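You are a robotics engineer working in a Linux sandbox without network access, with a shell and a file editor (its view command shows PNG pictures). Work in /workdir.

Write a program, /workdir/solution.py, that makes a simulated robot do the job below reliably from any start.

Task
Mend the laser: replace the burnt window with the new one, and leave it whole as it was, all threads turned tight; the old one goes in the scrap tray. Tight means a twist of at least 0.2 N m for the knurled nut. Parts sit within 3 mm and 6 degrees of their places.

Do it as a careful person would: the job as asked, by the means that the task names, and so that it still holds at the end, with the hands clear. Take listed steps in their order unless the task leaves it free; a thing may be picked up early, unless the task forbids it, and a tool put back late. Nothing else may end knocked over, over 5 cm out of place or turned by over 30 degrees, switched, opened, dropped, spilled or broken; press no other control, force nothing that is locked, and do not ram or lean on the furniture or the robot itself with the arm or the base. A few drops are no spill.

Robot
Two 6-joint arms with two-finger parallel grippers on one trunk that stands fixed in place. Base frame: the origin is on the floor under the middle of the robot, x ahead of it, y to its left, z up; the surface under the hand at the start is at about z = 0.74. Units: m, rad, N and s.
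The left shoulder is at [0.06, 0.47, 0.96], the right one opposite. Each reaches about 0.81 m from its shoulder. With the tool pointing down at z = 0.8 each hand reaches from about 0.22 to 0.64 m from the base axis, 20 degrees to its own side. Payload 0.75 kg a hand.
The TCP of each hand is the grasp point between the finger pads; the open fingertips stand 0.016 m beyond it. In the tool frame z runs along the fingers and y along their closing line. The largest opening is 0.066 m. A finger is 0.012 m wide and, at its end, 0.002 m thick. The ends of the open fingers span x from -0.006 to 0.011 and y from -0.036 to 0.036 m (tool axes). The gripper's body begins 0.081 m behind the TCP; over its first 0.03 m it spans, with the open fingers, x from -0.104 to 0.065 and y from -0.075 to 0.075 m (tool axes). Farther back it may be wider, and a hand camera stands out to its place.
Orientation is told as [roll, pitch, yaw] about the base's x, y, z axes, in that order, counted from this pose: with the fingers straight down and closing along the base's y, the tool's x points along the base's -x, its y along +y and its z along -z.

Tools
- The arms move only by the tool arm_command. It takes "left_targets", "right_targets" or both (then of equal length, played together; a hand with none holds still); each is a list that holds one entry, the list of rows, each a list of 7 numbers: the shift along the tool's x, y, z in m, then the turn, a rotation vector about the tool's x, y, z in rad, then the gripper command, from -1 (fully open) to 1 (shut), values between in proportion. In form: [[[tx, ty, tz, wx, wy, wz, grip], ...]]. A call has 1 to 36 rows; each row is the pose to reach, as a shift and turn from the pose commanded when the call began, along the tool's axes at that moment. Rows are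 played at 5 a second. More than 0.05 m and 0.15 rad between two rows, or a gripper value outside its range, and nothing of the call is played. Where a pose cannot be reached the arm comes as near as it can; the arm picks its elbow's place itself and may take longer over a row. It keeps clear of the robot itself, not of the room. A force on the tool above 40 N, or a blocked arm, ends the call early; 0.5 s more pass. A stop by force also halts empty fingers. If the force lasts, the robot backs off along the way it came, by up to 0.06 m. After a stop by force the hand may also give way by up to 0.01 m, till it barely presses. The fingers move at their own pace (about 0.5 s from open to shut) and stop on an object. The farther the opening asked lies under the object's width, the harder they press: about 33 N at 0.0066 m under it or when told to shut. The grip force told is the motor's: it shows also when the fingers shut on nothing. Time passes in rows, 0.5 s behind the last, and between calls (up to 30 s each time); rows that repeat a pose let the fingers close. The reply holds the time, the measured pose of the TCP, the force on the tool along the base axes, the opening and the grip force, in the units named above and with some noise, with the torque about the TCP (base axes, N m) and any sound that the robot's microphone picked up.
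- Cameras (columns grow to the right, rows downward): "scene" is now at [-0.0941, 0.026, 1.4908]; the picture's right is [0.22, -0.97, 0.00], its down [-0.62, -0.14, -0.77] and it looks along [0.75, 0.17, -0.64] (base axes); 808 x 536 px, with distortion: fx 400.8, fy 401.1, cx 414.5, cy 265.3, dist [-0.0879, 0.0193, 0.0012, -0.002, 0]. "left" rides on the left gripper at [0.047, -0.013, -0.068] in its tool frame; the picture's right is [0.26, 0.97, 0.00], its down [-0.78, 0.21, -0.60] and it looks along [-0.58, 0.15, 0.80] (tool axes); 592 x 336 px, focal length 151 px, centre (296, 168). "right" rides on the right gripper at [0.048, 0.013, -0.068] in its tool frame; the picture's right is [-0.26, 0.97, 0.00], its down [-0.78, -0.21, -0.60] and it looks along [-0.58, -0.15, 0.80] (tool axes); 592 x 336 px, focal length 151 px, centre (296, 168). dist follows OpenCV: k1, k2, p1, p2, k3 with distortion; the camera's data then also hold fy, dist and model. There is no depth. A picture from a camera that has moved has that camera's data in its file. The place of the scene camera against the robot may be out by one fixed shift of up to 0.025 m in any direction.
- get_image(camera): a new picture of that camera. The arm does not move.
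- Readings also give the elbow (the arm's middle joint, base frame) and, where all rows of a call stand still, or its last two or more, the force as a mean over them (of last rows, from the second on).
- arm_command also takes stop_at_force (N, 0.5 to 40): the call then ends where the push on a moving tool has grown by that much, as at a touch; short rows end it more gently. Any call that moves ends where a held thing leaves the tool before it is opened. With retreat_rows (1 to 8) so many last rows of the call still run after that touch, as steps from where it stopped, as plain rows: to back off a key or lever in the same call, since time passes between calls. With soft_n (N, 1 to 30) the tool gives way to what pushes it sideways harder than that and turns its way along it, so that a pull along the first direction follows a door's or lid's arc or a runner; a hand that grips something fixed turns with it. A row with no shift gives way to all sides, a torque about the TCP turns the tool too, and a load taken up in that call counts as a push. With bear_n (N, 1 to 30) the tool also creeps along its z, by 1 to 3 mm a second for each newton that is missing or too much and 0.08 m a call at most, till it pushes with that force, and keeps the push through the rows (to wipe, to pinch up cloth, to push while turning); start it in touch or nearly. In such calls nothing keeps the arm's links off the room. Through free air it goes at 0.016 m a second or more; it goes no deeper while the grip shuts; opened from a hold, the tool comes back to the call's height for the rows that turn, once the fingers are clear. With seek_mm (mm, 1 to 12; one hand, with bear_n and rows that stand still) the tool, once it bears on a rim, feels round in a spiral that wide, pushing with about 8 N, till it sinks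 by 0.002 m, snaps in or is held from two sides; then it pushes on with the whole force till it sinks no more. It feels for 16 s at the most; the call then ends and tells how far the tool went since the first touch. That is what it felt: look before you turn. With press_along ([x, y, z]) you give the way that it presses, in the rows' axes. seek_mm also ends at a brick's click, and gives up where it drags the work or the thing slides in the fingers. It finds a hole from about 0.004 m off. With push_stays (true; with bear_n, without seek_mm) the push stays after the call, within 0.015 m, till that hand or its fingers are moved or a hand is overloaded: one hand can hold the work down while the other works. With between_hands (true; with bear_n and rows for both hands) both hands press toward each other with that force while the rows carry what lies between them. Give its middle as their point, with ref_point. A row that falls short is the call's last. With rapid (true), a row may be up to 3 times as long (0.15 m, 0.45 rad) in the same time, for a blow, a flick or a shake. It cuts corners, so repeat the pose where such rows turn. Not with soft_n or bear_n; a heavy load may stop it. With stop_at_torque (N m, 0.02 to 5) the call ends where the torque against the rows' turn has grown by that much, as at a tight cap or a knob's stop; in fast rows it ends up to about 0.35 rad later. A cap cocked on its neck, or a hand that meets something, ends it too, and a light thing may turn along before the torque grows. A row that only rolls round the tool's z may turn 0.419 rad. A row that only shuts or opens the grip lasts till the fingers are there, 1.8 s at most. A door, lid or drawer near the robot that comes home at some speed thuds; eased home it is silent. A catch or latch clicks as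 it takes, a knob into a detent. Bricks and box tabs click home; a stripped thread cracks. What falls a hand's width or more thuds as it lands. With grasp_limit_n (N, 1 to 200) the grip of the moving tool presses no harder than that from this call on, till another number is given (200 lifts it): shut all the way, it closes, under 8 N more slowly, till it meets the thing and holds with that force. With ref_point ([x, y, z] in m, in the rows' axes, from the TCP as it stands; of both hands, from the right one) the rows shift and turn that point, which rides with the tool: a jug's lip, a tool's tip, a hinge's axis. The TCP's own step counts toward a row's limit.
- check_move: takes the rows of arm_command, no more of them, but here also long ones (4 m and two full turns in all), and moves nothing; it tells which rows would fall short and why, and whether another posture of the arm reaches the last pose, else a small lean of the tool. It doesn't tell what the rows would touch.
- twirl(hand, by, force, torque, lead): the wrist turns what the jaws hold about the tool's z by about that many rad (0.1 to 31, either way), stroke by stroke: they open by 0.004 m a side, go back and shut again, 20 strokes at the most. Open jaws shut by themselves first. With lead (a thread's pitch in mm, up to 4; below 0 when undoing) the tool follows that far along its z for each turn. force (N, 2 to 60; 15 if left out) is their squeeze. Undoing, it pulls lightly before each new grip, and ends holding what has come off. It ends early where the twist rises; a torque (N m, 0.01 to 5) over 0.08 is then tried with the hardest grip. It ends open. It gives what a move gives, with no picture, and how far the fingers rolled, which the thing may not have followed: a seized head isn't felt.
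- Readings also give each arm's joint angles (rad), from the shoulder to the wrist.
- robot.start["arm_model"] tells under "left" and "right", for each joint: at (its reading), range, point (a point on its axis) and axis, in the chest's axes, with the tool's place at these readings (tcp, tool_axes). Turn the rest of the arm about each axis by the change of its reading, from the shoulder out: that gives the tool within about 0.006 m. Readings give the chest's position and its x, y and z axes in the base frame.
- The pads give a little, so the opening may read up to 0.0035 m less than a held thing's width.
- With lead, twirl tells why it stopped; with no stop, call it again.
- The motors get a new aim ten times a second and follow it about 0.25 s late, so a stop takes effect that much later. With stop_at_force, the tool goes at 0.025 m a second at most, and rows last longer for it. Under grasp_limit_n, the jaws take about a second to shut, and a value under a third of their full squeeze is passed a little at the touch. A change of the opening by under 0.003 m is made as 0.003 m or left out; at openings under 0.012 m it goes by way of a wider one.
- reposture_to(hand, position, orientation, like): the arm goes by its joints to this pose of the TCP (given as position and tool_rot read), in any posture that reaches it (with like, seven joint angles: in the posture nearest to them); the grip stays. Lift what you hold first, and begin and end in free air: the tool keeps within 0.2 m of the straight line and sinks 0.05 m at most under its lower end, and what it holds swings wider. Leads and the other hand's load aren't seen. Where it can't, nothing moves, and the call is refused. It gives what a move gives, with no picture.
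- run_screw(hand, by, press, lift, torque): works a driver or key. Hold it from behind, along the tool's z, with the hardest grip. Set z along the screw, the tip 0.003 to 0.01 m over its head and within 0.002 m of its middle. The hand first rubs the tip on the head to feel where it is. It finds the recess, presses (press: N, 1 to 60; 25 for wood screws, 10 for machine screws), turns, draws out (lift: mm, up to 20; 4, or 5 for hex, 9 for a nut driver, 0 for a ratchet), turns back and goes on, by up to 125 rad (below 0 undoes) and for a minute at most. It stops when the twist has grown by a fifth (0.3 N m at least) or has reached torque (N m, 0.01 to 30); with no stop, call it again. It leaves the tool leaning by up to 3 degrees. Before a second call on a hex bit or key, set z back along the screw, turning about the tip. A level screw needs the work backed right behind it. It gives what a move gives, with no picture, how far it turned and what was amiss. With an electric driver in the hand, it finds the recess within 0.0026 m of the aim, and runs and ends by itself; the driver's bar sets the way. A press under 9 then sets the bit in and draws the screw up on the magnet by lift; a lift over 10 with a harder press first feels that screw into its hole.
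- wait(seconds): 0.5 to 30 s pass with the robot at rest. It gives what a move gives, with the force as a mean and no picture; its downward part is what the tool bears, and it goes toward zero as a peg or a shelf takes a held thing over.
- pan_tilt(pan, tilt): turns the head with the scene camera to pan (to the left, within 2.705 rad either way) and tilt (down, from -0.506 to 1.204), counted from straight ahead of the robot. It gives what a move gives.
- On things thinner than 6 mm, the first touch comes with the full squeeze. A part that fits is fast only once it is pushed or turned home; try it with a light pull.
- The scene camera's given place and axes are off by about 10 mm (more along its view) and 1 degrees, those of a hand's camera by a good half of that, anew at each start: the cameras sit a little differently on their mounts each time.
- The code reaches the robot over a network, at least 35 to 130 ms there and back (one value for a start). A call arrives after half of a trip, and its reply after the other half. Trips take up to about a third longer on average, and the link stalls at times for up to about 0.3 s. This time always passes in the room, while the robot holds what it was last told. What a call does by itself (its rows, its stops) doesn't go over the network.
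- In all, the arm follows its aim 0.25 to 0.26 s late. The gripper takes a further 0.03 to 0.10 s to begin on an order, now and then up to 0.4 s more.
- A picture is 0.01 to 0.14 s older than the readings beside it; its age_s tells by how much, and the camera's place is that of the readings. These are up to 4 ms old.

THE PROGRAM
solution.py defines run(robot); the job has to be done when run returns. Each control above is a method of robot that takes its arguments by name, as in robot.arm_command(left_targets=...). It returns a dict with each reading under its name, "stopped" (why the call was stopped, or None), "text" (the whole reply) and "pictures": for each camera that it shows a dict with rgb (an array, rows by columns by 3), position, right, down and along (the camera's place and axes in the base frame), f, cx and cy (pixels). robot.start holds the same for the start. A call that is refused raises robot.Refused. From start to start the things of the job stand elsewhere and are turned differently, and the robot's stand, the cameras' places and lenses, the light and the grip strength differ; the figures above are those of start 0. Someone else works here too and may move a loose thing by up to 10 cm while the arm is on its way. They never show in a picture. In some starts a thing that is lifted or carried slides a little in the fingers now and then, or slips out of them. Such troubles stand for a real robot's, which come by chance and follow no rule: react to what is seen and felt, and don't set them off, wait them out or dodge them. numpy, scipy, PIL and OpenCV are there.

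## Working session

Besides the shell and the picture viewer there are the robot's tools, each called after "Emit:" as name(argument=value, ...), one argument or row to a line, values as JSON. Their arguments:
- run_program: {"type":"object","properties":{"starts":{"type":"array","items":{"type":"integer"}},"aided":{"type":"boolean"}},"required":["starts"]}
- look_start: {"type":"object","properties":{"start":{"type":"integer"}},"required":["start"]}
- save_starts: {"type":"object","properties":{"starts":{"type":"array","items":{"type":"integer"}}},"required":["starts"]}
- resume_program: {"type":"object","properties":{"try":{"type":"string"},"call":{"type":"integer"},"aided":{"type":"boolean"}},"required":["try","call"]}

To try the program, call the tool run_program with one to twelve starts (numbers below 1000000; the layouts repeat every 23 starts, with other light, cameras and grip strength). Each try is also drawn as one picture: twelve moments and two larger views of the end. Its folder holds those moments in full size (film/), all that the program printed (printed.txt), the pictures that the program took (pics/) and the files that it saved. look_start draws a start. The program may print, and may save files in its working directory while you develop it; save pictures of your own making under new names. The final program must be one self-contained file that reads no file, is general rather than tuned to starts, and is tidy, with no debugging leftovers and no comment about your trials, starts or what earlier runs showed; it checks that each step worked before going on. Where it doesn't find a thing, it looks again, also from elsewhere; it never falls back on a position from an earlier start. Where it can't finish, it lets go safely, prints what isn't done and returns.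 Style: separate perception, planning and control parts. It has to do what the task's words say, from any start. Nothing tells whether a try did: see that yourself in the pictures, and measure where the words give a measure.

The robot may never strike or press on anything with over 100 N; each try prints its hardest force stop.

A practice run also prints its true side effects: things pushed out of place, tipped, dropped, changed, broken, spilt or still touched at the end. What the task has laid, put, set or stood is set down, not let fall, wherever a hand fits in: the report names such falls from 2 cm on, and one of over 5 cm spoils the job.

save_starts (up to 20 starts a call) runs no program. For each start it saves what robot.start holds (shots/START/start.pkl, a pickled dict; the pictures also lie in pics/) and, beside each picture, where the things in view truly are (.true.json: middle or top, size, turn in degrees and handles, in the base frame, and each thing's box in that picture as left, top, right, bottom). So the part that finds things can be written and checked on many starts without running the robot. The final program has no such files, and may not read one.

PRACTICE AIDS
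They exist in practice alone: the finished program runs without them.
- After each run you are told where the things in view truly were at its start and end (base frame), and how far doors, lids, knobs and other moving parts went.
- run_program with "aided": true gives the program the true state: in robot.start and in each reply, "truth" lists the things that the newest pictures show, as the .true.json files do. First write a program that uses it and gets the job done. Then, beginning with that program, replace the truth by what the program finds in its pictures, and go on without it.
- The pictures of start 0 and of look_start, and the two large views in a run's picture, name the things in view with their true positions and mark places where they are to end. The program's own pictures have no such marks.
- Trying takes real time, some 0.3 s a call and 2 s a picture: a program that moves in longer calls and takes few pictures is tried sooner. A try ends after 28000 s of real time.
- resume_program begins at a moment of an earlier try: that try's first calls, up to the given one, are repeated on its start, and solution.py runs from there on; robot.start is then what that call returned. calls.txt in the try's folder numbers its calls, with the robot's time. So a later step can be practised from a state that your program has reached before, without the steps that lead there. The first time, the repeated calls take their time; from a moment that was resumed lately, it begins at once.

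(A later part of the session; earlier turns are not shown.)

Emit:
run_program(
  starts=[461,462,463,464,465,466,467,468,469,470,471,472],
)

```text
start 461: the program ran to its end; ended at 1725 s after 931 calls; force stops 0; side effects: none; picture: runs/070_start461/film.png
truly, at the start (base frame, m): new window middle [0.503, -0.221, 0.75], turned -97.0 degrees; air jet block middle [0.443, 0.01, 0.84], turned -90.0 degrees; copper nozzle middle [0.443, 0.01, 0.865], turned -90.0 degrees; knurled nut middle [0.443, 0.058, 0.868], turned -90.0 degrees; knurled nut middle [0.443, -0.038, 0.868], turned -90.0 degrees; burnt window middle [0.443, 0.01, 0.826], turned -90.0 degrees; scrap tray top [0.448, 0.28, 0.744], turned -90.0 degrees; scrap tray middle [0.448, 0.28, 0.755], turned -90.0 degrees; clean pad middle [0.451, -0.198, 0.742], turned -79.0 degrees
truly, at the end (base frame, m): new window middle [0.444, 0.009, 0.826], turned -90.0 degrees; air jet block middle [0.444, 0.009, 0.84], turned -90.0 degrees; copper nozzle middle [0.444, 0.009, 0.865], turned 90.0 degrees; knurled nut middle [0.443, 0.058, 0.868], turned 26.0 degrees; knurled nut middle [0.443, -0.038, 0.868], turned 29.0 degrees; burnt window middle [0.451, 0.281, 0.75], turned -90.0 degrees; scrap tray top [0.448, 0.28, 0.744], turned -90.0 degrees; scrap tray middle [0.448, 0.28, 0.755], turned -90.0 degrees; clean pad middle [0.45, -0.198, 0.742], turned -79.0 degrees
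Could not yet lay the new window ready: it slipped out of the fingers.
Could not yet put on the nozzle: it has swung round between the fingers.
Could not yet put on the nozzle: it slipped out of the fingers.
Could not yet put on the nozzle: only one of its holes takes a stud.
Could not yet put on the nozzle: it slipped out of the fingers.
The left nut is tight at 0.44 N m.
The right nut is tight at 0.45 N m.
The laser is mended, and the burnt window lies in the scrap tray.

start 462: the program ran to its end; ended at 1423 s after 812 calls; force stops 0; side effects: none; picture: runs/070_start462/film.png
truly, at the start (base frame, m): new window middle [0.322, -0.173, 0.75], turned 57.0 degrees; air jet block middle [0.443, 0.01, 0.84], turned -90.0 degrees; copper nozzle middle [0.443, 0.01, 0.865], turned -90.0 degrees; knurled nut middle [0.443, 0.058, 0.868], turned -90.0 degrees; knurled nut middle [0.443, -0.038, 0.868], turned -90.0 degrees; burnt window middle [0.443, 0.01, 0.826], turned -90.0 degrees; scrap tray top [0.448, 0.28, 0.744], turned -90.0 degrees; clean pad middle [0.318, -0.115, 0.742], turned -92.0 degrees; scrap tray middle [0.448, 0.28, 0.755], turned -90.0 degrees
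truly, at the end (base frame, m): new window middle [0.444, 0.009, 0.826], turned 90.0 degrees; air jet block middle [0.444, 0.009, 0.84], turned -90.0 degrees; copper nozzle middle [0.444, 0.009, 0.865], turned -90.0 degrees; knurled nut middle [0.443, 0.058, 0.868], turned 24.0 degrees; knurled nut middle [0.443, -0.038, 0.868], turned 12.0 degrees; burnt window middle [0.45, 0.281, 0.75], turned -90.0 degrees; scrap tray top [0.448, 0.28, 0.744], turned -90.0 degrees; scrap tray middle [0.448, 0.28, 0.755], turned -90.0 degrees; clean pad middle [0.319, -0.115, 0.742], turned -92.0 degrees
The left nut is tight at 0.47 N m.
The right nut is tight at 0.43 N m.
The laser is mended, and the burnt window lies in the scrap tray.

start 463: the program ran to its end; ended at 1342 s after 765 calls; force stops 0; side effects: none; picture: runs/070_start463/film.png
truly, at the start (base frame, m): new window middle [0.496, -0.104, 0.746], turned 8.0 degrees; air jet block middle [0.443, 0.01, 0.84], turned -90.0 degrees; copper nozzle middle [0.443, 0.01, 0.865], turned -90.0 degrees; knurled nut middle [0.443, 0.058, 0.868], turned -90.0 degrees; knurled nut middle [0.443, -0.038, 0.868], turned -90.0 degrees; burnt window middle [0.443, 0.01, 0.826], turned -90.0 degrees; scrap tray top [0.448, 0.28, 0.744], turned -90.0 degrees; scrap tray middle [0.448, 0.28, 0.755], turned -90.0 degrees; clean pad middle [0.428, -0.24, 0.742], turned -90.0 degrees; leaflet middle [0.748, 0.054, 0.873], turned -77.0 degrees
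truly, at the end (base frame, m): new window middle [0.443, 0.01, 0.826], turned 90.0 degrees; air jet block middle [0.444, 0.01, 0.84], turned -90.0 degrees; copper nozzle middle [0.444, 0.01, 0.865], turned -90.0 degrees; knurled nut middle [0.443, 0.058, 0.868], turned 29.0 degrees; knurled nut middle [0.443, -0.038, 0.868], turned 10.0 degrees; burnt window middle [0.449, 0.281, 0.75], turned -90.0 degrees; scrap tray top [0.447, 0.281, 0.744], turned -90.0 degrees; scrap tray middle [0.447, 0.281, 0.755], turned -90.0 degrees; clean pad middle [0.428, -0.24, 0.742], turned -90.0 degrees
The left nut is tight at 0.44 N m.
The right nut is tight at 0.47 N m.
The laser is mended, and the burnt window lies in the scrap tray.

start 464: the program ran to its end; ended at 1408 s after 752 calls; force stops 0; side effects: none; picture: runs/070_start464/film.png
truly, at the start (base frame, m): new window middle [0.439, -0.178, 0.75], turned 43.0 degrees; air jet block middle [0.443, 0.01, 0.84], turned -90.0 degrees; copper nozzle middle [0.443, 0.01, 0.865], turned -90.0 degrees; knurled nut middle [0.443, 0.058, 0.868], turned -90.0 degrees; knurled nut middle [0.443, -0.038, 0.868], turned -90.0 degrees; burnt window middle [0.443, 0.01, 0.826], turned -90.0 degrees; scrap tray top [0.448, 0.28, 0.744], turned -90.0 degrees; scrap tray middle [0.448, 0.28, 0.755], turned -90.0 degrees; clean pad middle [0.429, -0.265, 0.742], turned -99.0 degrees
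truly, at the end (base frame, m): new window middle [0.443, 0.01, 0.826], turned -90.0 degrees; air jet block middle [0.443, 0.009, 0.84], turned -90.0 degrees; copper nozzle middle [0.443, 0.009, 0.865], turned -90.0 degrees; knurled nut middle [0.443, 0.058, 0.868], turned -24.0 degrees; knurled nut middle [0.443, -0.038, 0.868], turned 151.0 degrees; burnt window middle [0.451, 0.279, 0.75], turned -91.0 degrees; scrap tray top [0.448, 0.28, 0.744], turned -90.0 degrees; scrap tray middle [0.448, 0.28, 0.755], turned -90.0 degrees; clean pad middle [0.429, -0.265, 0.742], turned -99.0 degrees
The left nut is tight at 0.44 N m.
The right nut is tight at 0.44 N m.
The laser is mended, and the burnt window lies in the scrap tray.

start 465: the program ran to its end; ended at 1274 s after 713 calls; force stops 2, the hardest at 40 N; side effects: none; picture: runs/070_start465/film.png
truly, at the start (base frame, m): new window middle [0.42, -0.211, 0.75], turned -36.0 degrees; air jet block middle [0.493, 0.11, 0.84], turned -90.0 degrees; copper nozzle middle [0.493, 0.11, 0.865], turned -90.0 degrees; knurled nut middle [0.493, 0.158, 0.868], turned -90.0 degrees; knurled nut middle [0.493, 0.062, 0.868], turned -90.0 degrees; burnt window middle [0.493, 0.11, 0.826], turned -90.0 degrees; scrap tray top [0.498, 0.38, 0.744], turned -90.0 degrees; clean pad middle [0.47, -0.188, 0.742], turned -123.0 degrees
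truly, at the end (base frame, m): new window middle [0.494, 0.109, 0.826], turned -90.0 degrees; air jet block middle [0.494, 0.109, 0.84], turned -90.0 degrees; copper nozzle middle [0.494, 0.11, 0.865], turned -90.0 degrees; knurled nut middle [0.493, 0.158, 0.868], turned 26.0 degrees; knurled nut middle [0.493, 0.062, 0.868], turned 60.0 degrees; burnt window middle [0.502, 0.379, 0.75], turned -90.0 degrees; scrap tray top [0.498, 0.38, 0.744], turned -90.0 degrees; scrap tray middle [0.498, 0.38, 0.755], turned -90.0 degrees; clean pad middle [0.47, -0.188, 0.742], turned -123.0 degrees
The left nut is tight at 0.45 N m.
The right nut is tight at 0.48 N m.
The laser is mended, and the burnt window lies in the scrap tray.

start 466: the program ran to its end; ended at 1854 s after 1099 calls; force stops 0; side effects: none; picture: runs/070_start466/film.png
truly, at the start (base frame, m): new window middle [0.533, -0.06, 0.75], turned -177.0 degrees; air jet block middle [0.493, 0.11, 0.84], turned -90.0 degrees; copper nozzle middle [0.493, 0.11, 0.865], turned -90.0 degrees; knurled nut middle [0.493, 0.158, 0.868], turned -90.0 degrees; knurled nut middle [0.493, 0.062, 0.868], turned -90.0 degrees; burnt window middle [0.493, 0.11, 0.826], turned -90.0 degrees; scrap tray top [0.498, 0.38, 0.744], turned -90.0 degrees; clean pad middle [0.539, -0.105, 0.742], turned -58.0 degrees
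truly, at the end (base frame, m): new window middle [0.494, 0.109, 0.826], turned -90.0 degrees; air jet block middle [0.494, 0.109, 0.84], turned -90.0 degrees; copper nozzle middle [0.494, 0.11, 0.865], turned -90.0 degrees; knurled nut middle [0.493, 0.158, 0.868], turned 10.0 degrees; knurled nut middle [0.493, 0.062, 0.868], turned 44.0 degrees; burnt window middle [0.499, 0.383, 0.75], turned -89.0 degrees; scrap tray top [0.498, 0.38, 0.744], turned -90.0 degrees; scrap tray middle [0.498, 0.38, 0.755], turned -90.0 degrees
The left nut is tight at 0.49 N m.
Could not yet screw the right nut tight: the right nut does not go onto the studs.
Could not yet screw the right nut tight: the right nut does not go onto the studs.
Could not yet screw the right nut tight: the right nut does not go onto the studs.
Could not yet screw the right nut tight: the right nut does not go onto the studs.
The right nut is tight at 0.47 N m.
The laser is mended, and the burnt window lies in the scrap tray.

start 467: the program ran to its end; ended at 1418 s after 806 calls; force stops 0; side effects: none; picture: runs/070_start467/film.png
truly, at the start (base frame, m): new window middle [0.509, -0.223, 0.75], turned -152.0 degrees; air jet block middle [0.443, 0.01, 0.84], turned -90.0 degrees; copper nozzle middle [0.443, 0.01, 0.865], turned -90.0 degrees; knurled nut middle [0.443, 0.058, 0.868], turned -90.0 degrees; knurled nut middle [0.443, -0.038, 0.868], turned -90.0 degrees; burnt window middle [0.443, 0.01, 0.826], turned -90.0 degrees; scrap tray top [0.448, 0.28, 0.744], turned -90.0 degrees; scrap tray middle [0.448, 0.28, 0.755], turned -90.0 degrees; clean pad middle [0.523, -0.177, 0.742], turned -89.0 degrees
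truly, at the end (base frame, m): new window middle [0.444, 0.009, 0.826], turned 90.0 degrees; air jet block middle [0.444, 0.009, 0.84], turned -90.0 degrees; copper nozzle middle [0.444, 0.009, 0.865], turned -90.0 degrees; knurled nut middle [0.443, 0.058, 0.868], turned -51.0 degrees; knurled nut middle [0.443, -0.038, 0.868], turned -155.0 degrees; burnt window middle [0.45, 0.283, 0.75], turned -89.0 degrees; scrap tray top [0.448, 0.28, 0.744], turned -90.0 degrees; scrap tray middle [0.448, 0.28, 0.755], turned -90.0 degrees
Could not yet put on the new window: the new window is not where it was.
The left nut is tight at 0.48 N m.
The right nut is tight at 0.45 N m.
The laser is mended, and the burnt window lies in the scrap tray.

start 468: the program ran to its end; ended at 1288 s after 711 calls; force stops 0; side effects: none; picture: runs/070_start468/film.png
truly, at the start (base frame, m): new window middle [0.517, -0.035, 0.746], turned 161.0 degrees; air jet block middle [0.443, 0.11, 0.84], turned -90.0 degrees; copper nozzle middle [0.443, 0.11, 0.865], turned -90.0 degrees; knurled nut middle [0.443, 0.158, 0.868], turned -90.0 degrees; knurled nut middle [0.443, 0.062, 0.868], turned -90.0 degrees; burnt window middle [0.443, 0.11, 0.826], turned -90.0 degrees; scrap tray top [0.448, 0.38, 0.744], turned -90.0 degrees; scrap tray middle [0.448, 0.38, 0.755], turned -90.0 degrees; clean pad middle [0.428, -0.14, 0.742], turned -90.0 degrees
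truly, at the end (base frame, m): new window middle [0.444, 0.109, 0.826], turned -90.0 degrees; air jet block middle [0.444, 0.109, 0.84], turned -90.0 degrees; copper nozzle middle [0.444, 0.109, 0.865], turned -90.0 degrees; knurled nut middle [0.443, 0.158, 0.868], turned 30.0 degrees; knurled nut middle [0.443, 0.062, 0.868], turned 6.0 degrees; burnt window middle [0.449, 0.383, 0.75], turned -89.0 degrees; scrap tray top [0.447, 0.38, 0.744], turned -90.0 degrees; scrap tray middle [0.447, 0.38, 0.755], turned -90.0 degrees; clean pad middle [0.428, -0.14, 0.742], turned -90.0 degrees
The left nut is tight at 0.46 N m.
The right nut is tight at 0.44 N m.
The laser is mended, and the burnt window lies in the scrap tray.

start 469: the program ran to its end; ended at 1269 s after 735 calls; force stops 0; side effects: none; picture: runs/070_start469/film.png
truly, at the start (base frame, m): new window middle [0.34, -0.082, 0.746], turned -77.0 degrees; air jet block middle [0.443, 0.01, 0.84], turned -90.0 degrees; copper nozzle middle [0.443, 0.01, 0.865], turned -90.0 degrees; knurled nut middle [0.443, 0.058, 0.868], turned -90.0 degrees; knurled nut middle [0.443, -0.038, 0.868], turned -90.0 degrees; burnt window middle [0.443, 0.01, 0.826], turned -90.0 degrees; scrap tray top [0.448, 0.28, 0.744], turned -90.0 degrees; clean pad middle [0.428, -0.24, 0.742], turned -90.0 degrees; scrap tray middle [0.448, 0.28, 0.755], turned -90.0 degrees
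truly, at the end (base frame, m): new window middle [0.444, 0.009, 0.826], turned -90.0 degrees; air jet block middle [0.444, 0.009, 0.84], turned -90.0 degrees; copper nozzle middle [0.444, 0.009, 0.865], turned -90.0 degrees; knurled nut middle [0.443, 0.058, 0.868], turned 28.0 degrees; knurled nut middle [0.443, -0.038, 0.868], turned 33.0 degrees; burnt window middle [0.452, 0.279, 0.75], turned -91.0 degrees; scrap tray top [0.448, 0.28, 0.744], turned -90.0 degrees; scrap tray middle [0.448, 0.28, 0.755], turned -90.0 degrees; clean pad middle [0.428, -0.24, 0.742], turned -90.0 degrees
The left nut is tight at 0.43 N m.
The right nut is tight at 0.43 N m.
The laser is mended, and the burnt window lies in the scrap tray.

start 470: the program ran to its end; ended at 1298 s after 711 calls; force stops 0; side effects: none; picture: runs/070_start470/film.png
truly, at the start (base frame, m): new window middle [0.327, -0.259, 0.75], turned -55.0 degrees; air jet block middle [0.443, 0.01, 0.84], turned -90.0 degrees; copper nozzle middle [0.443, 0.01, 0.865], turned -90.0 degrees; knurled nut middle [0.443, 0.058, 0.868], turned -90.0 degrees; knurled nut middle [0.443, -0.038, 0.868], turned -90.0 degrees; burnt window middle [0.443, 0.01, 0.826], turned -90.0 degrees; scrap tray top [0.448, 0.28, 0.744], turned -90.0 degrees; scrap tray middle [0.448, 0.28, 0.755], turned -90.0 degrees; clean pad middle [0.356, -0.203, 0.742], turned -103.0 degrees; leaflet middle [0.749, 0.096, 0.873], turned -75.0 degrees
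truly, at the end (base frame, m): new window middle [0.444, 0.009, 0.826], turned -90.0 degrees; air jet block middle [0.444, 0.009, 0.84], turned -90.0 degrees; copper nozzle middle [0.444, 0.009, 0.865], turned -90.0 degrees; knurled nut middle [0.443, 0.058, 0.868], turned 26.0 degrees; knurled nut middle [0.443, -0.038, 0.868], turned 28.0 degrees; burnt window middle [0.449, 0.281, 0.75], turned -90.0 degrees; scrap tray top [0.448, 0.28, 0.744], turned -90.0 degrees; scrap tray middle [0.448, 0.28, 0.755], turned -90.0 degrees; clean pad middle [0.357, -0.203, 0.742], turned -103.0 degrees
The left nut is tight at 0.47 N m.
The right nut is tight at 0.45 N m.
The laser is mended, and the burnt window lies in the scrap tray.

start 471: the program ran to its end; ended at 1564 s after 830 calls; force stops 1, the hardest at 40 N; side effects: none; picture: runs/070_start471/film.png
truly, at the start (base frame, m): new window middle [0.389, -0.183, 0.75], turned -59.0 degrees; air jet block middle [0.443, 0.01, 0.84], turned -90.0 degrees; copper nozzle middle [0.443, 0.01, 0.865], turned -90.0 degrees; knurled nut middle [0.443, 0.058, 0.868], turned -90.0 degrees; knurled nut middle [0.443, -0.038, 0.868], turned -90.0 degrees; burnt window middle [0.443, 0.01, 0.826], turned -90.0 degrees; scrap tray top [0.448, 0.28, 0.744], turned -90.0 degrees; clean pad middle [0.333, -0.21, 0.742], turned -111.0 degrees; scrap tray middle [0.448, 0.28, 0.755], turned -90.0 degrees
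truly, at the end (base frame, m): new window middle [0.444, 0.009, 0.826], turned -90.0 degrees; air jet block middle [0.444, 0.009, 0.84], turned -90.0 degrees; copper nozzle middle [0.443, 0.009, 0.865], turned -90.0 degrees; knurled nut middle [0.443, 0.058, 0.868], turned 27.0 degrees; knurled nut middle [0.443, -0.038, 0.868], turned 151.0 degrees; burnt window middle [0.45, 0.279, 0.75], turned -91.0 degrees; scrap tray top [0.448, 0.28, 0.744], turned -90.0 degrees; scrap tray middle [0.448, 0.28, 0.755], turned -90.0 degrees; clean pad middle [0.333, -0.21, 0.742], turned -111.0 degrees
The left nut is tight at 0.46 N m.
Could not yet screw the right nut tight: the right nut is not where it was.
Could not yet screw the right nut tight: the right arm did not get through.
The right nut is tight at 0.49 N m.
The laser is mended, and the burnt window lies in the scrap tray.

start 472: the program ran to its end; ended at 1293 s after 716 calls; force stops 0; side effects: none; picture: runs/070_start472/film.png
truly, at the start (base frame, m): new window middle [0.542, -0.178, 0.75], turned -111.0 degrees; air jet block middle [0.443, 0.01, 0.84], turned -90.0 degrees; copper nozzle middle [0.443, 0.01, 0.865], turned -90.0 degrees; knurled nut middle [0.443, 0.058, 0.868], turned -90.0 degrees; knurled nut middle [0.443, -0.038, 0.868], turned -90.0 degrees; burnt window middle [0.443, 0.01, 0.826], turned -90.0 degrees; scrap tray top [0.448, 0.28, 0.744], turned -90.0 degrees; scrap tray middle [0.448, 0.28, 0.755], turned -90.0 degrees; clean pad middle [0.533, -0.239, 0.742], turned -77.0 degrees
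truly, at the end (base frame, m): new window middle [0.443, 0.009, 0.826], turned -90.0 degrees; air jet block middle [0.443, 0.009, 0.84], turned -90.0 degrees; copper nozzle middle [0.443, 0.009, 0.865], turned -90.0 degrees; knurled nut middle [0.443, 0.058, 0.868], turned 25.0 degrees; knurled nut middle [0.443, -0.038, 0.868], turned 29.0 degrees; burnt window middle [0.451, 0.281, 0.75], turned -90.0 degrees; scrap tray top [0.448, 0.28, 0.744], turned -90.0 degrees; scrap tray middle [0.448, 0.28, 0.755], turned -90.0 degrees; clean pad middle [0.533, -0.239, 0.742], turned -77.0 degrees
The left nut is tight at 0.50 N m.
The right nut is tight at 0.44 N m.
The laser is mended, and the burnt window lies in the scrap tray.
```

View /workdir/runs/070_start461/film.png

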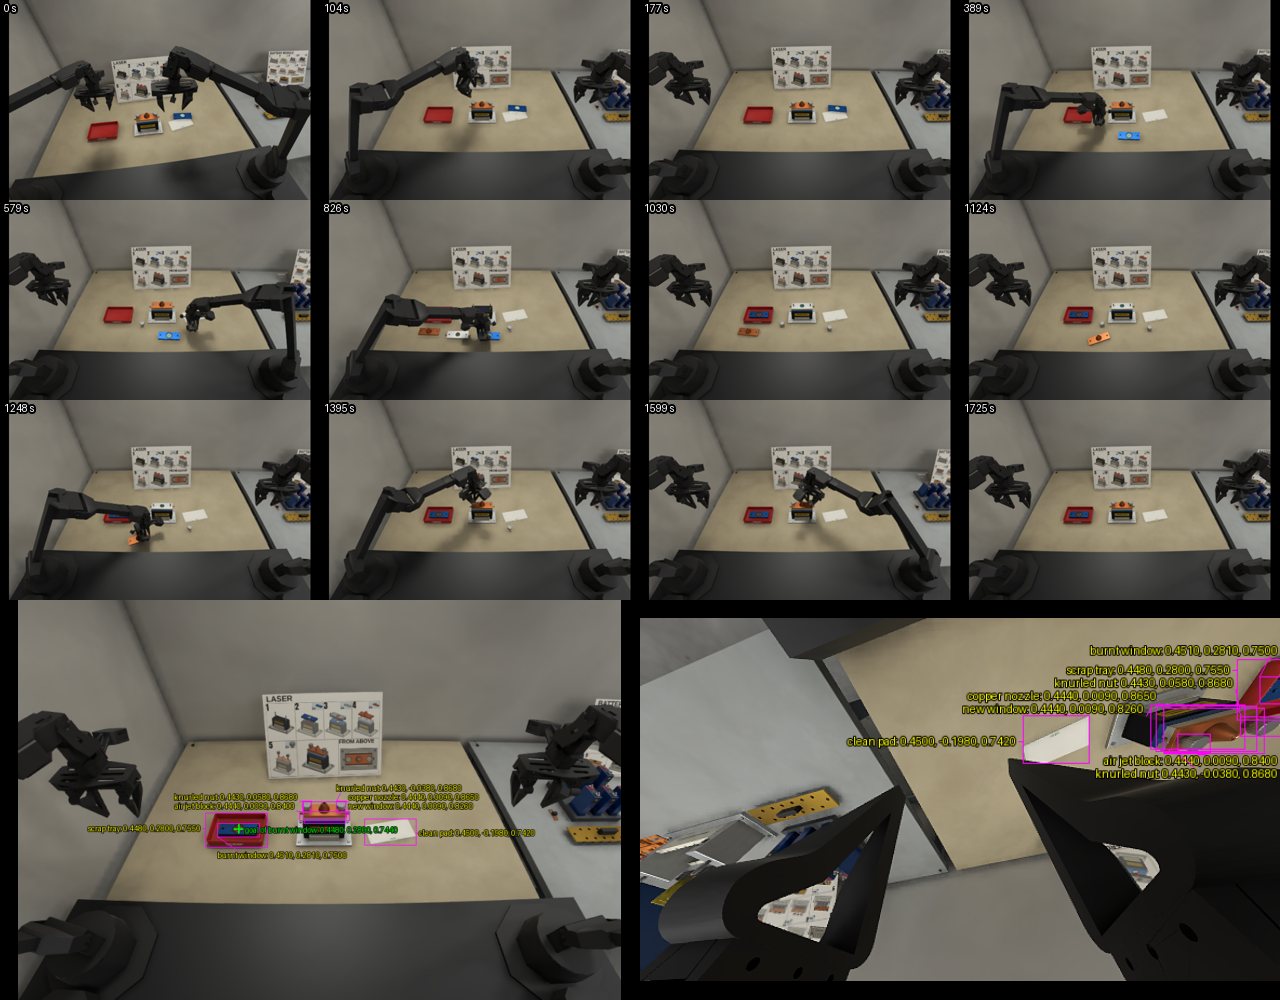

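View /workdir/runs/070_start466/film.png

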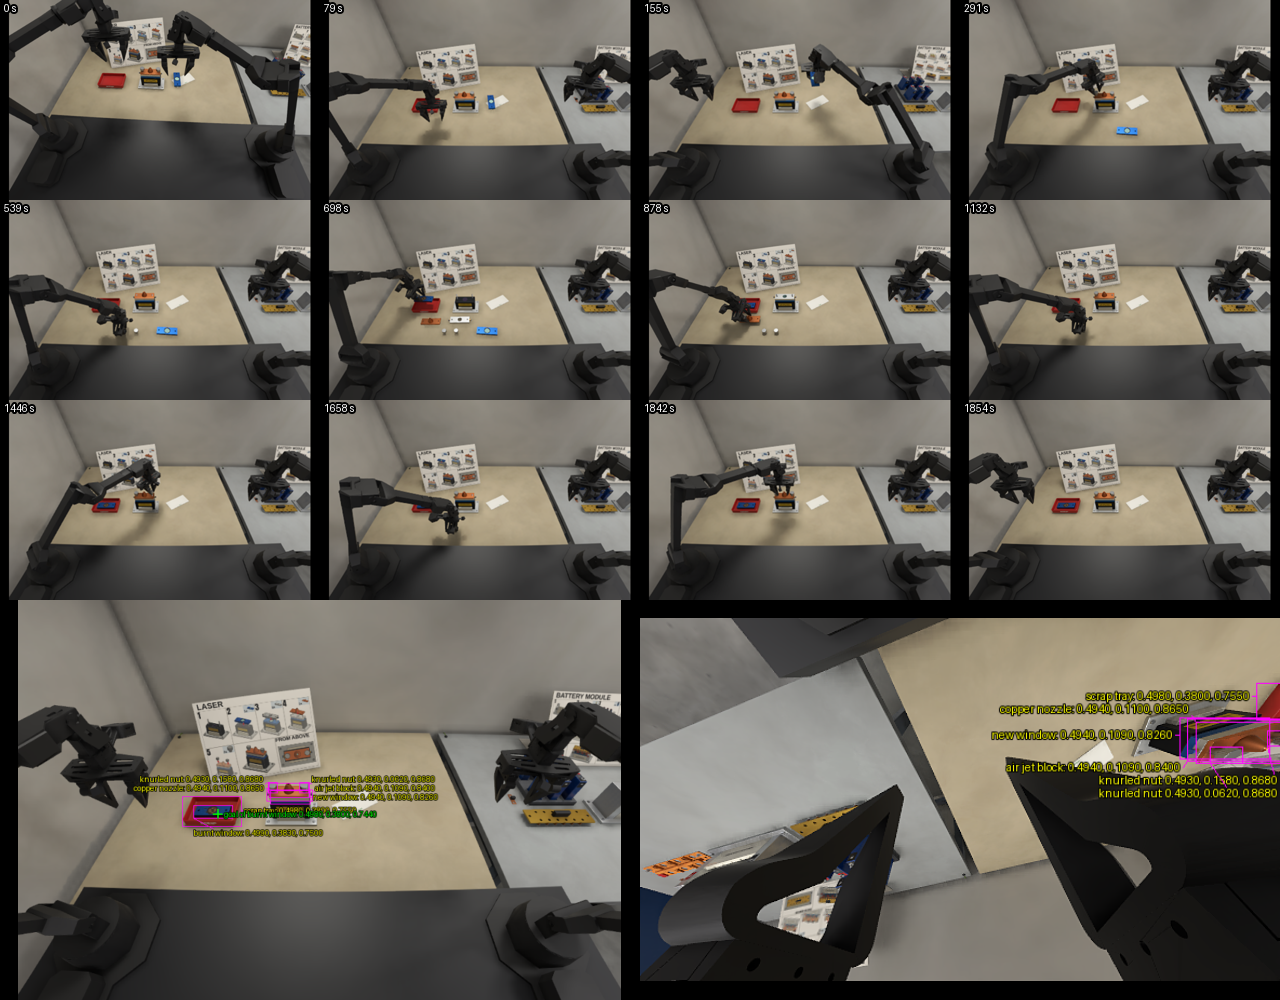

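```bash
cd /workdir; cat dev/src/g_hand.py
```

```text
# ======================================================================
# Control: what a hand does with the parts
# ======================================================================

class Hand:
    """An arm with its camera.

    load is the part in its fingers and hold that part's pose in the tool frame.
    error_at_studs is how the readings were off when the empty hand last came down on a plate of the laser.
    """

    HEADROOM = 28 * MM
    STROKE = 3.1
    STROKE_OPENING = 38 * MM
    TIGHT, TIGHT_ENOUGH = 0.43, 0.3

    def __init__(self, robot, side, bench):
        self.arm, self.bench = Arm(robot, side), bench
        self.eye, self.sign = Eye(robot, self.arm), self.arm.chain.sign
        self.load, self.hold = None, np.eye(4)
        self.error_at_studs = self.arm.twist, self.arm.offset

    # ---- getting about

    def _go(self, goal, pace=0.01, **limits):
        self.arm.glide(goal, pace)
        return self.arm.settle(goal, **limits)

    def _aloft(self, T):
        """The pose, raised so that the hand and its load clear everything on the table."""
        low = lowest(self.load.kind, T @ self.hold) if self.load else T[2, 3] - FINGERTIP[2] - 8 * MM
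        return shifted(T, UP * max(self.bench.top + self.HEADROOM - low, 0))

    def rise(self):
        start = shifted(self.arm.aimed, UP * (self.arm.tool[2, 3] - self.arm.aimed[2, 3]))
        way = self._aloft(start)[2, 3] - start[2, 3]
        if way > 0.045:
            self.arm.glide(shifted(start, UP * 0.025), 0.008)
        if way > 0.008:
            self.arm.glide(shifted(start, UP * way), 0.02)

    def travel(self, goal):
        """Goes up, over and down to a pose."""
        if apart(self.arm.tool, goal) > 0.02 or np.linalg.norm(gap(self.arm.tool, goal)[1]) > 0.3:
            self.rise()
            self.arm.glide(self._aloft(goal))
        if abs(self.arm.aimed[2, 3] - goal[2, 3]) > MM or apart(self.arm.aimed, goal) > MM:
            self.arm.glide(goal, 0.02)

    def rest(self):
        """Goes aside, out of the other arm's way and of the scene camera's sight."""
        place = (0.29, self.sign * 0.42, 1.05)
        goal = pose(place, self.arm.aimed[:3, :3]) if self.load else hand_pose(place, 0)
        if apart(self.arm.tool, goal) > 0.03:
            self.travel(goal)

    # ---- looking

    def calibrate(self):
        self.arm.open_to(FULL_OPENING)
        for x, y, yaw in ((0.32, 0.25, 0), (0.33, 0.38, 0), (0.3, 0.2, 0.8), (0.3, 0.3, -0.8)):
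            self.travel(hand_pose((x, self.sign * y, TABLE_Z + 0.12), self.sign * yaw, (0, 0.25, 0)))
            if self.eye.calibrate():
                return
        raise Trouble("a hand's camera does not show its fingers")

    def lookout(self, T, swing=0.0):
        """A pose from which the camera has a free sight of the place of T."""
        away = (T[:3, 3] - self.arm.chain.shoulder)[:2]
        place = self.arm.chain.shoulder[:2] + unit(away) * np.clip(np.linalg.norm(away), 0.3, 0.59)
        return hand_pose((*place, TABLE_Z + 0.215), np.arctan2(away[1], away[0]) + self.sign * np.pi / 2 + swing)

    def get_bearings(self):
        """Learns how the readings differ from the real pose, from two sightings of the laser that agree."""
        arm, nozzle, beliefs = self.arm, self.bench.nozzle, []
        for swing in (0, 0.6, -0.6, 1.1, -1.1, 0.3):
            self.travel(self.lookout(self.bench.laser, self.sign * swing))
            view = self.eye.view()
            for seen in Overview(view).search(NOZZLE, nozzle.seat[2, 3], 1):
                if apart(seen, nozzle.pose) < 0.07:
                    shift = pose(nozzle.pose[:3, 3] - seen[:3, 3])
                    arm.believe(shift @ arm.tool)
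                    view.correct(shift)
            if self.eye.sight(view, self.bench.laser_things(), 0.05, 0.009, tries=10):
                belief = pose(arm.offset, arm.twist)
                misses = (gap(belief, other) for other in beliefs)
                if any(np.linalg.norm(shift) < 6 * MM and np.linalg.norm(spin) < 2 * DEG for shift, spin in misses):
                    return
                beliefs.append(belief)
        raise Trouble("a hand's camera does not find the laser")

    def look_from(self, T):
        """The view from a pose, set right by the laser where that is near."""
        self.arm.open_to(FULL_OPENING)
        self.travel(T)
        return self._sight(0.01, 6 * MM, needed=False) if apart(T, self.bench.laser) < 0.2 else self.eye.view()

    def _check_hold(self):
        """Measures how the load sits in the fingers; returns the view that shows it."""
        kind, tool, view = self.load.kind, self.arm.tool, self.eye.view()
        if abs(self.arm.opening - kind.width) > 4 * MM:
            raise Slipped("it is not in the fingers")
        doubt = np.array([0.012, 0.002, 0.001, 0.5 * MM, 2 * MM, 3 * MM] if kind is NUT else
                         [0.06, 0.015, 0.015, MM, 3 * MM, 3 * MM])
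        for widening, least in ((1, 0.55), (3, 0.55), (1, 0.42)):
            seen = fit_thing(view, kind.shape, tool @ self.hold, doubt * widening, 4 * widening, least)
            if seen is not None:
                self.hold = inverse(tool) @ seen
                view.screens += swollen([(kind.shape, seen)], 1.5 * MM)
                return view
        raise Trouble("it does not show between the fingers")

    def _view(self):
        return self._check_hold() if self.load else self.eye.view()

    def _sight(self, angle=0.012, distance=2.5 * MM, without=None, needed=True):
        """Corrects the hand's pose by the laser, and measures the hold on its load."""
        # Seen from above, the seams between the plates crowd together and would mislead the fit.
        view, buried = self._view(), self.bench.buried()
        view.screens += [(plate.kind.shape, plate.pose) for plate in buried]
        things = self.bench.laser_things(self.load, without, *buried)
        # What a held plate leaves in sight tells little about the height.
        height = 0.5 * MM if self.load and self.load.kind is not NUT else None
        if not self.eye.sight(view, things, angle, distance, 3, height) and needed:
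            if not self.eye.sight(view, things, 2 * angle, 2 * distance, 6, height):
                raise Trouble("the laser does not show under the hand")
        return view

    def _find(self, part, distance, angle):
        """Measures the pose of a part near where it was last seen."""
        view = self._view()
        view.screens += self.bench.laser_things(part)
        if not follow(view, part, distance, angle):
            raise Trouble(f"the {part.name} is not where it was")
        part.pose = self.bench.supported(part.pose)
        return view

    def sees_seated(self, part):
        """Whether a part sits in its place on the laser, or a nut at least on its stud."""
        seat = self.bench.seat(part)
        raised, doubt, leeway = np.array((3, 4, 7) if part.kind is NUT else (0, 1.5, 3.5)) * MM
        guess = shifted(seat, UP * raised)
        self.travel(self._aloft(self._over(part)))
        view = self.eye.view()
        view.screens += [(part.kind.shape, guess)]
        self.eye.sight(view, self.bench.laser_things(part), 0.012, 3 * MM)
        view.screens.pop()
        seen = fit_thing(view, part.kind.shape, guess, [0.02, 0.02, 0.005, MM, MM, doubt])
        return (seen is not None and Overview(view).shows(part.kind, seen) and apart(seen, seat) < 4 * MM
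                and abs(seen[2, 3] - guess[2, 3]) < leeway and tilt_of(seen) < 5 * DEG)

    def _over(self, part):
        """The tool's pose on a part in its seat."""
        if part.kind is NUT:
            return stroke_pose(self.arm, self.bench.seat(part)[:3, 3], -1)
        return self.bench.seat(part) @ plate_grip(part.kind, self.sign)

    # ---- gripping and letting go

    def _grip(self, part, goal, opening):
        """Shuts the fingers on a part, at the right height and on nothing else."""
        arm = self.arm
        for highest in np.array([2.3, 3 if part.seated else 4, 3 if part.seated else 5]) * MM:
            self._go(goal, 0.005, height=MM)
            if -2 * MM < arm.tool[2, 3] - goal[2, 3] < highest and apart(arm.tool, goal) < 4 * MM:
                arm.open_to(0)
                if abs(arm.opening - part.kind.width) < 2.5 * MM and -2.3 * MM < arm.tool[2, 3] - goal[2, 3] < highest:
                    self.load, self.hold = part, squared(inverse(arm.tool) @ part.pose)
                    arm.bear(part.kind.mass)
                    return
                width = arm.opening
                arm.open_to(opening)
                if width < part.kind.width / 3 and not part.seated:
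                    break
                goal = shifted(goal, UP * 1.5 * MM * (width > part.kind.width + 2.5 * MM))
            arm.glide(backed(goal, 0.012), 0.005)
        raise Trouble(f"the fingers do not get a hold of the {part.name}")

    def let_go(self, opening=FULL_OPENING):
        self.load = None
        self.arm.open_to(opening)
        self.arm.bear(0)

    def holds(self):
        return self.load is not None and abs(self.arm.opening - self.load.kind.width) < 4 * MM

    @property
    def laying_grip(self):
        return eased(self.load.kind, inverse(self.hold))

    def _touch_down(self, goal):
        """Sinks past a pose until the load is stopped; tells how far over it that is."""
        arm, hanging = self.arm, self.arm.force[2]
        with suppress(Blocked):
            for depth in np.arange(3, 16, 3) * MM:
                arm.glide(shifted(goal, -UP * depth), 0.003, BLOCKED)
                short = arm.tool[2, 3] - goal[2, 3] + depth
                if short > (3.5 if depth > 4 * MM else 7) * MM or short > 2.5 * MM and arm.force[2] > hanging + 17:
                    break
        return arm.tool[2, 3] - goal[2, 3]

    # ---- on the table

    def _close_in(self, part, grip, opening):
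        """Brings the hand to just short of its pose on a loose part; tells whether it has room to go on.

        On the way it measures that part and whatever lies close to the fingers.
        """
        arm, bench, expected = self.arm, self.bench, part.pose
        part.tried.append(part.pose @ grip)
        arm.open_to(opening)
        self.travel(backed(part.pose @ grip, 0.08))
        if clearance([(BODY_BULK, bench.laser)], approach(part.pose @ grip, opening)) < bench.CLOSE:
            self._sight(0.004, 6 * MM, needed=False)
        view = self._find(part, 10 * MM, 0.08)
        view.screens += [(part.kind.shape, part.pose)]
        for other in bench.neighbours(part, approach(part.pose @ grip, opening)):
            follow(view, other, 8 * MM, 0.04)
        T, moved = part.pose @ grip, apart(part.pose, expected) > 0.015
        if clearance(bench.solids(part), approach(T, opening)) < 0:
            return False
        if moved and not bench.hand_fits(arm, part, T, opening, 0):
            return False
        self._go(backed(T, 0.03), near=3 * MM, height=4 * MM)
        self._find(part, 3 * MM, 0.02)
        return True

    def pick(self, part, grip):
        """Picks up a loose part, unless a close look shows that the grip will not do."""
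        opening = self.bench.opening(self.arm, part, part.pose, grip)
        if not self._close_in(part, grip, opening):
            return
        self._grip(part, part.pose @ grip, opening)
        if part.kind is not NUT and apart(part.pose, self.bench.laser) < 0.01:
            return self.slide_off()
        self.arm.glide(shifted(self.arm.tool, UP * 0.02), 0.005)
        self._check_hold()
        # The robot's platform overhangs the table.
        under = PLATFORM_X + 0.012 - carry(self.arm.tool @ self.hold, part.underside)[:, 0].min()
        if under > 0:
            self.arm.glide(shifted(self.arm.aimed, (under, 0, 0)), 0.005)
        part.pose, part.tried, part.fell = None, [], False

    def topple(self, part, behind, shift):
        """Pushes over a plate that stands on its edge."""
        arm, grip = self.arm, inverse(part.pose) @ behind
        if self._close_in(part, grip, Bench.PRESS_OPENING):
            behind = part.pose @ grip
            self._go(behind, 0.006, near=3 * MM, height=2.5 * MM)
            part.pose = level_pose((*(part.pose[:3, 3] + shift / 2)[:2], TABLE_Z), yaw_of(part.pose))
            arm.glide(shifted(behind, shift), 0.005, BLOCKED)
            arm.glide(backed(shifted(behind, shift), 0.04), 0.008)

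    def drag(self, part, press, shift):
        """Draws a plate along the table with the fingertips on its top."""
        arm, grip = self.arm, inverse(part.pose) @ press
        if not self._close_in(part, grip, Bench.PRESS_OPENING):
            return
        self._go(shifted(part.pose @ grip, UP * 5 * MM), 0.005, near=2 * MM, height=2.5 * MM)
        self._touch_down(part.pose @ grip)
        pressing = shifted(part.pose @ grip, UP * (arm.tool[2, 3] - (part.pose @ grip)[2, 3] - 8 * MM))
        part.pose = shifted(part.pose, shift)
        arm.glide(shifted(pressing, shift), 0.005, BLOCKED)
        arm.glide(backed(part.pose @ grip, 0.03), 0.008)

    def shunt(self, nut, grip, spot):
        """Pinches a nut as it lies, and moves it to a spot where there is more room."""
        arm, goal = self.arm, spot @ grip
        if not self._close_in(nut, grip, Bench.PINCH_OPENING):
            return
        self._go(nut.pose @ grip, 0.005, height=2 * MM)
        arm.open_to(0)
        if arm.opening < NUT.width / 3:
            raise Trouble(f"the fingers miss the {nut.name}")
        self.travel(shifted(goal, UP * 0.02))
        self._go(shifted(goal, UP * 2 * MM), 0.005, near=4 * MM, height=2 * MM)
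        nut.pose = spot
        arm.open_to(Bench.PINCH_OPENING)
        arm.glide(backed(goal, 0.04), 0.008)

    def lay(self, spot):
        """Sets the load down at a pose and lets go; sees that it stays there if it stands upright."""
        part, arm = self.load, self.arm
        goal = spot @ self.laying_grip
        self.travel(shifted(goal, UP * (0.03 + lowest(part.kind, spot) - lowest(part.kind, goal @ self.hold))))
        self._check_hold()
        self.hold, goal = inverse(self.laying_grip), spot @ self.laying_grip
        self._go(shifted(goal, UP * 0.01), near=3 * MM, height=4 * MM)
        if self._touch_down(goal) > 8 * MM:
            raise Trouble(f"something lies under the {part.name}")
        part.pose = settled(pose((*(arm.tool @ self.hold)[:2, 3], spot[2, 3]), spot[:3, :3]))
        self.let_go(part.kind.width + Bench.ROOMY[0])
        arm.glide(backed(goal, 0.045), 0.008)
        if upright(part.pose):
            self._find(part, 7 * MM, 0.04)

    def lay_in_tray(self):
        tray, grip = self.bench.tray, self.laying_grip

        def spot():
            middle = level_pose((*tray.pose[:2, 3], TABLE_Z + TRAY_FLOOR), yaw_of(tray.pose))
            for P in sorted((middle, middle @ HALF_TURN), key=lambda P: self.arm.chain.stretch(P @ grip)):
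                if self.arm.reaches(P @ grip, stretch=0.6):
                    return P
            raise Trouble("the scrap tray is out of reach")
        for aside in (0.005, 0.025, -0.03):
            self.travel(shifted(spot() @ grip, (aside, 0, 0.055)))
            if follow(self._view(), tray, 8 * MM, 0.05):
                return self.lay(spot())
        raise Trouble("the scrap tray is not where it was")

    # ---- plates on the studs

    def _plate_at(self, height):
        """The tool's pose that holds a plate over the studs, with its underside at a height."""
        seat = self.bench.seat_for(self.load, inverse(self.hold), self.arm)
        return shifted(seat, UP * (height - self.load.seat[2, 3])) @ inverse(self.hold)

    def _load_height(self):
        return (self.arm.tool @ self.hold)[2, 3] - TABLE_Z

    def _draw_up(self, height):
        """Draws the held plate straight up the studs to at least a height; returns the view that shows it there."""
        aim = self._load_height()
        for _ in range(12):
            aim = min(aim + 0.01, self._load_height() + 0.016)
            self.arm.glide(self._plate_at(aim), 0.003, GUIDED)
            if self._load_height() >= height:
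                view = self._check_hold()
                if self._load_height() >= height:
                    return view
        raise Trouble(f"the {self.load.name} sticks on the studs")

    def _let_down(self):
        """Lowers the held plate along the studs into its seat, and lets go."""
        part, arm = self.load, self.arm
        for height in np.arange(self._load_height() - 8 * MM, part.seat[2, 3] + 2 * MM, -8 * MM):
            arm.glide(self._plate_at(height), 0.003, GUIDED)
            if arm.tool[2, 3] > self._plate_at(height)[2, 3] + 9 * MM:
                raise Trouble(f"the {part.name} sticks on the studs")
        self._check_hold()
        goal = self._plate_at(part.seat[2, 3])
        if self._touch_down(goal) > 4 * MM:
            raise Trouble(f"the {part.name} does not go down to its seat")
        part.seated, part.pose = True, goal @ self.hold
        self.let_go()
        arm.glide(shifted(goal, UP * 0.025), 0.008)

    def _catches_block(self):
        """Whether the fingertips reach under the thin nozzle, or the block is seen to rise with it."""
        view = self._draw_up(self.load.seat[2, 3] + 8 * MM)
        view.screens.pop()
        too_deep = carry(inverse(self.hold), FINGER[:2])[:, 2].min() < 0.4 * MM
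        return too_deep or Overview(view).shows_fitting(self.arm.tool @ self.hold)

    def lift_off(self, part):
        """Takes a plate off the studs, gripping it higher after each time that the grip was too deep."""
        arm, goal = self.arm, shifted(self._over(part), UP * MM * len(part.tried))
        arm.open_to(FULL_OPENING)
        self.travel(self._aloft(goal))
        self._sight(0.025, 5 * MM)
        self._go(shifted(goal, UP * 0.022), near=2 * MM, height=3 * MM)
        if not Overview(self._sight()).shows(part.kind, part.pose):
            part.without = None
            raise Trouble(f"the {part.name} is not on the laser")
        self.error_at_studs = arm.twist, arm.offset
        self._grip(part, goal, FULL_OPENING)
        self._check_hold()
        if part.kind is NOZZLE and self._catches_block():
            part.tried.append(goal)
            self._let_down()
            raise Trouble("the fingers catch the air jet block as well")
        self.slide_off()

    def slide_off(self):
        """Draws the held plate clear of the studs."""
        part, clear = self.load, STUD_TOP + 8 * MM
        if self._load_height() < clear:
            self._draw_up(clear)
        part.seated, part.pose, part.tried = False, None, []

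    def _line_up_plate(self):
        """Brings a plate over the studs. The laser is sighted from beside it, where the plate does not hide it."""
        goal_at, aside = self._plate_at, np.array([-0.035, 0, 0])
        self.arm.twist, self.arm.offset = self.error_at_studs
        self.travel(self._aloft(shifted(goal_at(STUD_TOP + 0.03), aside)))
        self._check_hold()
        if not 0 < lean_of(inverse(self.hold)) < 0.6:
            raise Trouble("it has swung round between the fingers")
        self._go(shifted(goal_at(STUD_TOP + 0.02), aside), near=3 * MM, height=4 * MM)
        self._sight(0.012, 2.5 * MM)
        self._go(shifted(goal_at(STUD_TOP + 0.012), aside / 2), 0.005, near=2 * MM, height=3 * MM)
        self._sight(0.008, 1.5 * MM, needed=False)
        self._go(goal_at(STUD_TOP + 0.008), 0.005, near=1.2 * MM, height=2.5 * MM)
        self._sight(0.003, MM, needed=False)

    def _landings(self, goal_at):
        """Yields the aims for setting the load on the studs' tips: their middle, then round that.

        Before each one the load hangs just over the tips. Where it has come
        down beside its aim, the next aim allows for that.
        """
        arm, name = self.arm, self.load.name
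        around, drift = ring_marks((0, 0, 0), 1.3 * MM, 6)[0], np.zeros(3)
        for aside in (*np.zeros((3, 3)), *around[::2], *around[1::2]):
            def aim_at(height, by=aside - drift):
                return shifted(goal_at(height), by)
            self._go(aim_at(STUD_TOP + 3.5 * MM), 0.003, near=0.7 * MM, height=2 * MM)
            yield aim_at
            drift = drift + 0.5 * (gap(goal_at(STUD_TOP) @ self.hold, arm.tool @ self.hold)[0] - aside) * (1, 1, 0)
            arm.glide(aim_at(STUD_TOP + 5 * MM), 0.004, BLOCKED)
        raise Trouble(f"the {name} does not go onto the studs")

    def put_on(self):
        """Threads the held plate onto the studs and lowers it into its seat."""
        part, arm = self.load, self.arm
        self._line_up_plate()
        for aim_at in self._landings(self._plate_at):
            arm.glide(aim_at(STUD_TOP - 4 * MM), 0.002, GUIDED)
            if arm.tool[2, 3] > aim_at(STUD_TOP - 4.5 * MM)[2, 3]:
                arm.glide(aim_at(STUD_TOP - 9 * MM), 0.003, BLOCKED)
            self._check_hold()
            holes = carry(arm.tool @ self.hold, [(0, -STUD_Y, 0), (0, STUD_Y, 0)])
            if holes[:, 2].max() < TABLE_Z + STUD_TOP - 3 * MM:
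                break
            if np.ptp(holes[:, 2]) > 5 * MM:
                raise Trouble("only one of its holes takes a stud")
        self._let_down()
        if not self.sees_seated(part):
            raise Trouble(f"the {part.name} does not sit right")

    # ---- nuts on the studs

    def _on_nut(self, nut, way):
        """The tool's pose for a stroke on a nut, which rises half a millimetre with each half turn."""
        return stroke_pose(self.arm, self.bench.seat(nut)[:3, 3] + UP * min(nut.half_turns, 10) * 0.5 * MM, way)

    def _come_over(self, nut, way):
        self.arm.open_to(50 * MM)
        self.travel(self._aloft(self._on_nut(nut, way)))
        self._sight(0.02, 4 * MM)
        self._go(shifted(self._on_nut(nut, way), UP * 0.025), near=2 * MM, height=3 * MM)
        self._sight()
        self._go(self._on_nut(nut, way), 0.006)

    def _bite(self, nut, way):
        """Shuts the fingers on a nut for the next stroke."""
        self.arm.settle(self._on_nut(nut, way), 1.5 * MM, 2.2 * MM, rounds=5)
        self.arm.open_to(0)
        if abs(self.arm.opening - NUT.width) > 3 * MM:
            raise Trouble(f"the fingers miss the {nut.name}")

    def _comes_free(self, height, pull):
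        """Whether the gripped nut rises from a height by more than its thread allows, if need be under a light pull."""
        arm, free = self.arm, height + 2.2 * MM
        start = shifted(arm.aimed, UP * (arm.tool[2, 3] - arm.aimed[2, 3]))
        if arm.tool[2, 3] > free or not pull:
            return arm.tool[2, 3] > free
        with suppress(Blocked):
            arm.glide(shifted(start, UP * 7 * MM), 0.004, BLOCKED, 0)
        if arm.tool[2, 3] > free:
            return True
        with suppress(Blocked):
            arm.glide(start, 0.005, BLOCKED, 0)
        return False

    def unscrew(self, nut):
        arm = self.arm
        self._come_over(nut, -1)
        for _ in range(24):
            self._bite(nut, -1)
            height = arm.tool[2, 3]
            arm.spin(-self.STROKE)
            nut.half_turns += 1
            if nut.half_turns > 8 and self._comes_free(height, nut.half_turns > 10):
                pads = (arm.tool @ inverse(FROM_PADS))[:3, 3]
                self.load, self.hold = nut, squared(inverse(arm.tool) @ pose(pads - UP * NUT_PADS))
                arm.glide(shifted(arm.aimed, UP * 0.03), 0.004, GUIDED)
                self._check_hold()
                nut.seated, nut.pose = False, None
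                return
            arm.open_to(self.STROKE_OPENING)
            arm.spin(self.STROKE)
        raise Trouble(f"the {nut.name} does not come off")

    def _sight_stud(self, view, nut):
        """Sets the aim right by the stud itself, for the plates lie on the studs with some play."""
        seat, plates = self.bench.seat(nut), self.bench.plates
        view.screens += [(plate.kind.shape, plate.pose) for plate in plates]
        seen = fit_thing(view, STUD_END, seat, [1e-4] * 3 + [1.2 * MM, 1.2 * MM, 0.1 * MM])
        if seen is not None:
            shift = pose(seat[:3, 3] - seen[:3, 3])
            self.arm.believe(shift @ self.arm.tool)
            for plate in plates:
                plate.pose = shift @ plate.pose

    def _line_up_nut(self, goal_at):
        """Brings a nut over its stud; goal_at gives the tool's pose for a height of its underside."""
        self.travel(self._aloft(goal_at(STUD_TOP + 0.03)))
        self._go(goal_at(STUD_TOP + 0.03), near=4 * MM, height=5 * MM)
        self._sight_stud(self._sight(0.02, 4 * MM), self.load)
        self._go(goal_at(STUD_TOP + 0.012), 0.005, near=2 * MM, height=3 * MM)
        self._sight(0.015, 3 * MM)
        self._go(goal_at(STUD_TOP + 0.006), 0.005, near=1.2 * MM, height=2.5 * MM)
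        self._sight(0.008, 1.2 * MM)

    def start_nut(self):
        """Sets the held nut on its stud and gives it the first half turn."""
        nut, arm = self.load, self.arm
        stud = self.bench.seat(nut)[:3, 3] - UP * nut.seat[2, 3]

        def goal_at(height):
            T = stroke_pose(arm, stud + UP * height, 1)
            return shifted(T, stud + UP * height - (T @ self.hold)[:3, 3])
        self._line_up_nut(goal_at)
        for aim_at in self._landings(goal_at):
            arm.glide(aim_at(STUD_TOP - 3 * MM), 0.0015, BLOCKED, 0.04)
            self._touch_down(aim_at(THREAD_START))
            self._sight(0.008, 1.5 * MM)
            P = arm.tool @ self.hold
            if P[2, 3] < TABLE_Z + THREAD_START + 2.5 * MM and apart(P, self.bench.seat(nut)) < 3.5 * MM:
                break
        arm.spin(self.STROKE, 0.2)
        nut.seated, nut.pose, nut.half_turns = True, self.bench.seat(nut), 12
        self.let_go(self.STROKE_OPENING)
        arm.spin(-self.STROKE)

    def _twist_home(self):
        """Turns a nut that has met resistance on in small steps; tells the twist that it takes in the end."""
        twists = [0.0]
        while len(twists) < 20 and twists[-1] < self.TIGHT:
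            self.arm.spin(0.05)
            twists.append(self.arm.twisting)
            if len(twists) > 6 and twists[-1] < twists[-6] + 0.04:
                break
        return twists[-1]

    def tighten(self, nut):
        """Screws a nut down, stroke by stroke; tells the twist at which it is tight."""
        arm = self.arm
        if apart(arm.tool, nut.pose) > 8 * MM or arm.tool[2, 3] > self._on_nut(nut, 1)[2, 3] + 0.01:
            self._come_over(nut, 1)
        for _ in range(24):
            self._bite(nut, 1)
            start = arm.aim[ROLL]
            twist = 0.0 if arm.spin(self.STROKE, 0.2, stop_at_torque=0.15) else self._twist_home()
            tight = twist > self.TIGHT_ENOUGH
            nut.half_turns = 0 if tight else max(nut.half_turns - 1, 0)
            arm.open_to(50 * MM if tight else self.STROKE_OPENING)
            if tight:
                self._check_nut(nut)
                return twist
            arm.spin(-abs(arm.aim[ROLL] - start))
        raise Trouble(f"the {nut.name} does not get tight")

    def _check_nut(self, nut):
        """Sees that a tight nut is right down on the nozzle."""
        self.arm.glide(shifted(self.arm.aimed, UP * 0.025), 0.008)
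        view = self._sight(without=nut)
        seen = fit_thing(view, NUT.shape, nut.pose, [0.01, 0.01, 0.001, 0.7 * MM, 0.7 * MM, 3 * MM])
        if seen is None or seen[2, 3] > nut.pose[2, 3] + 3.5 * MM:
            raise Trouble(f"the {nut.name} is not down on the nozzle")
```

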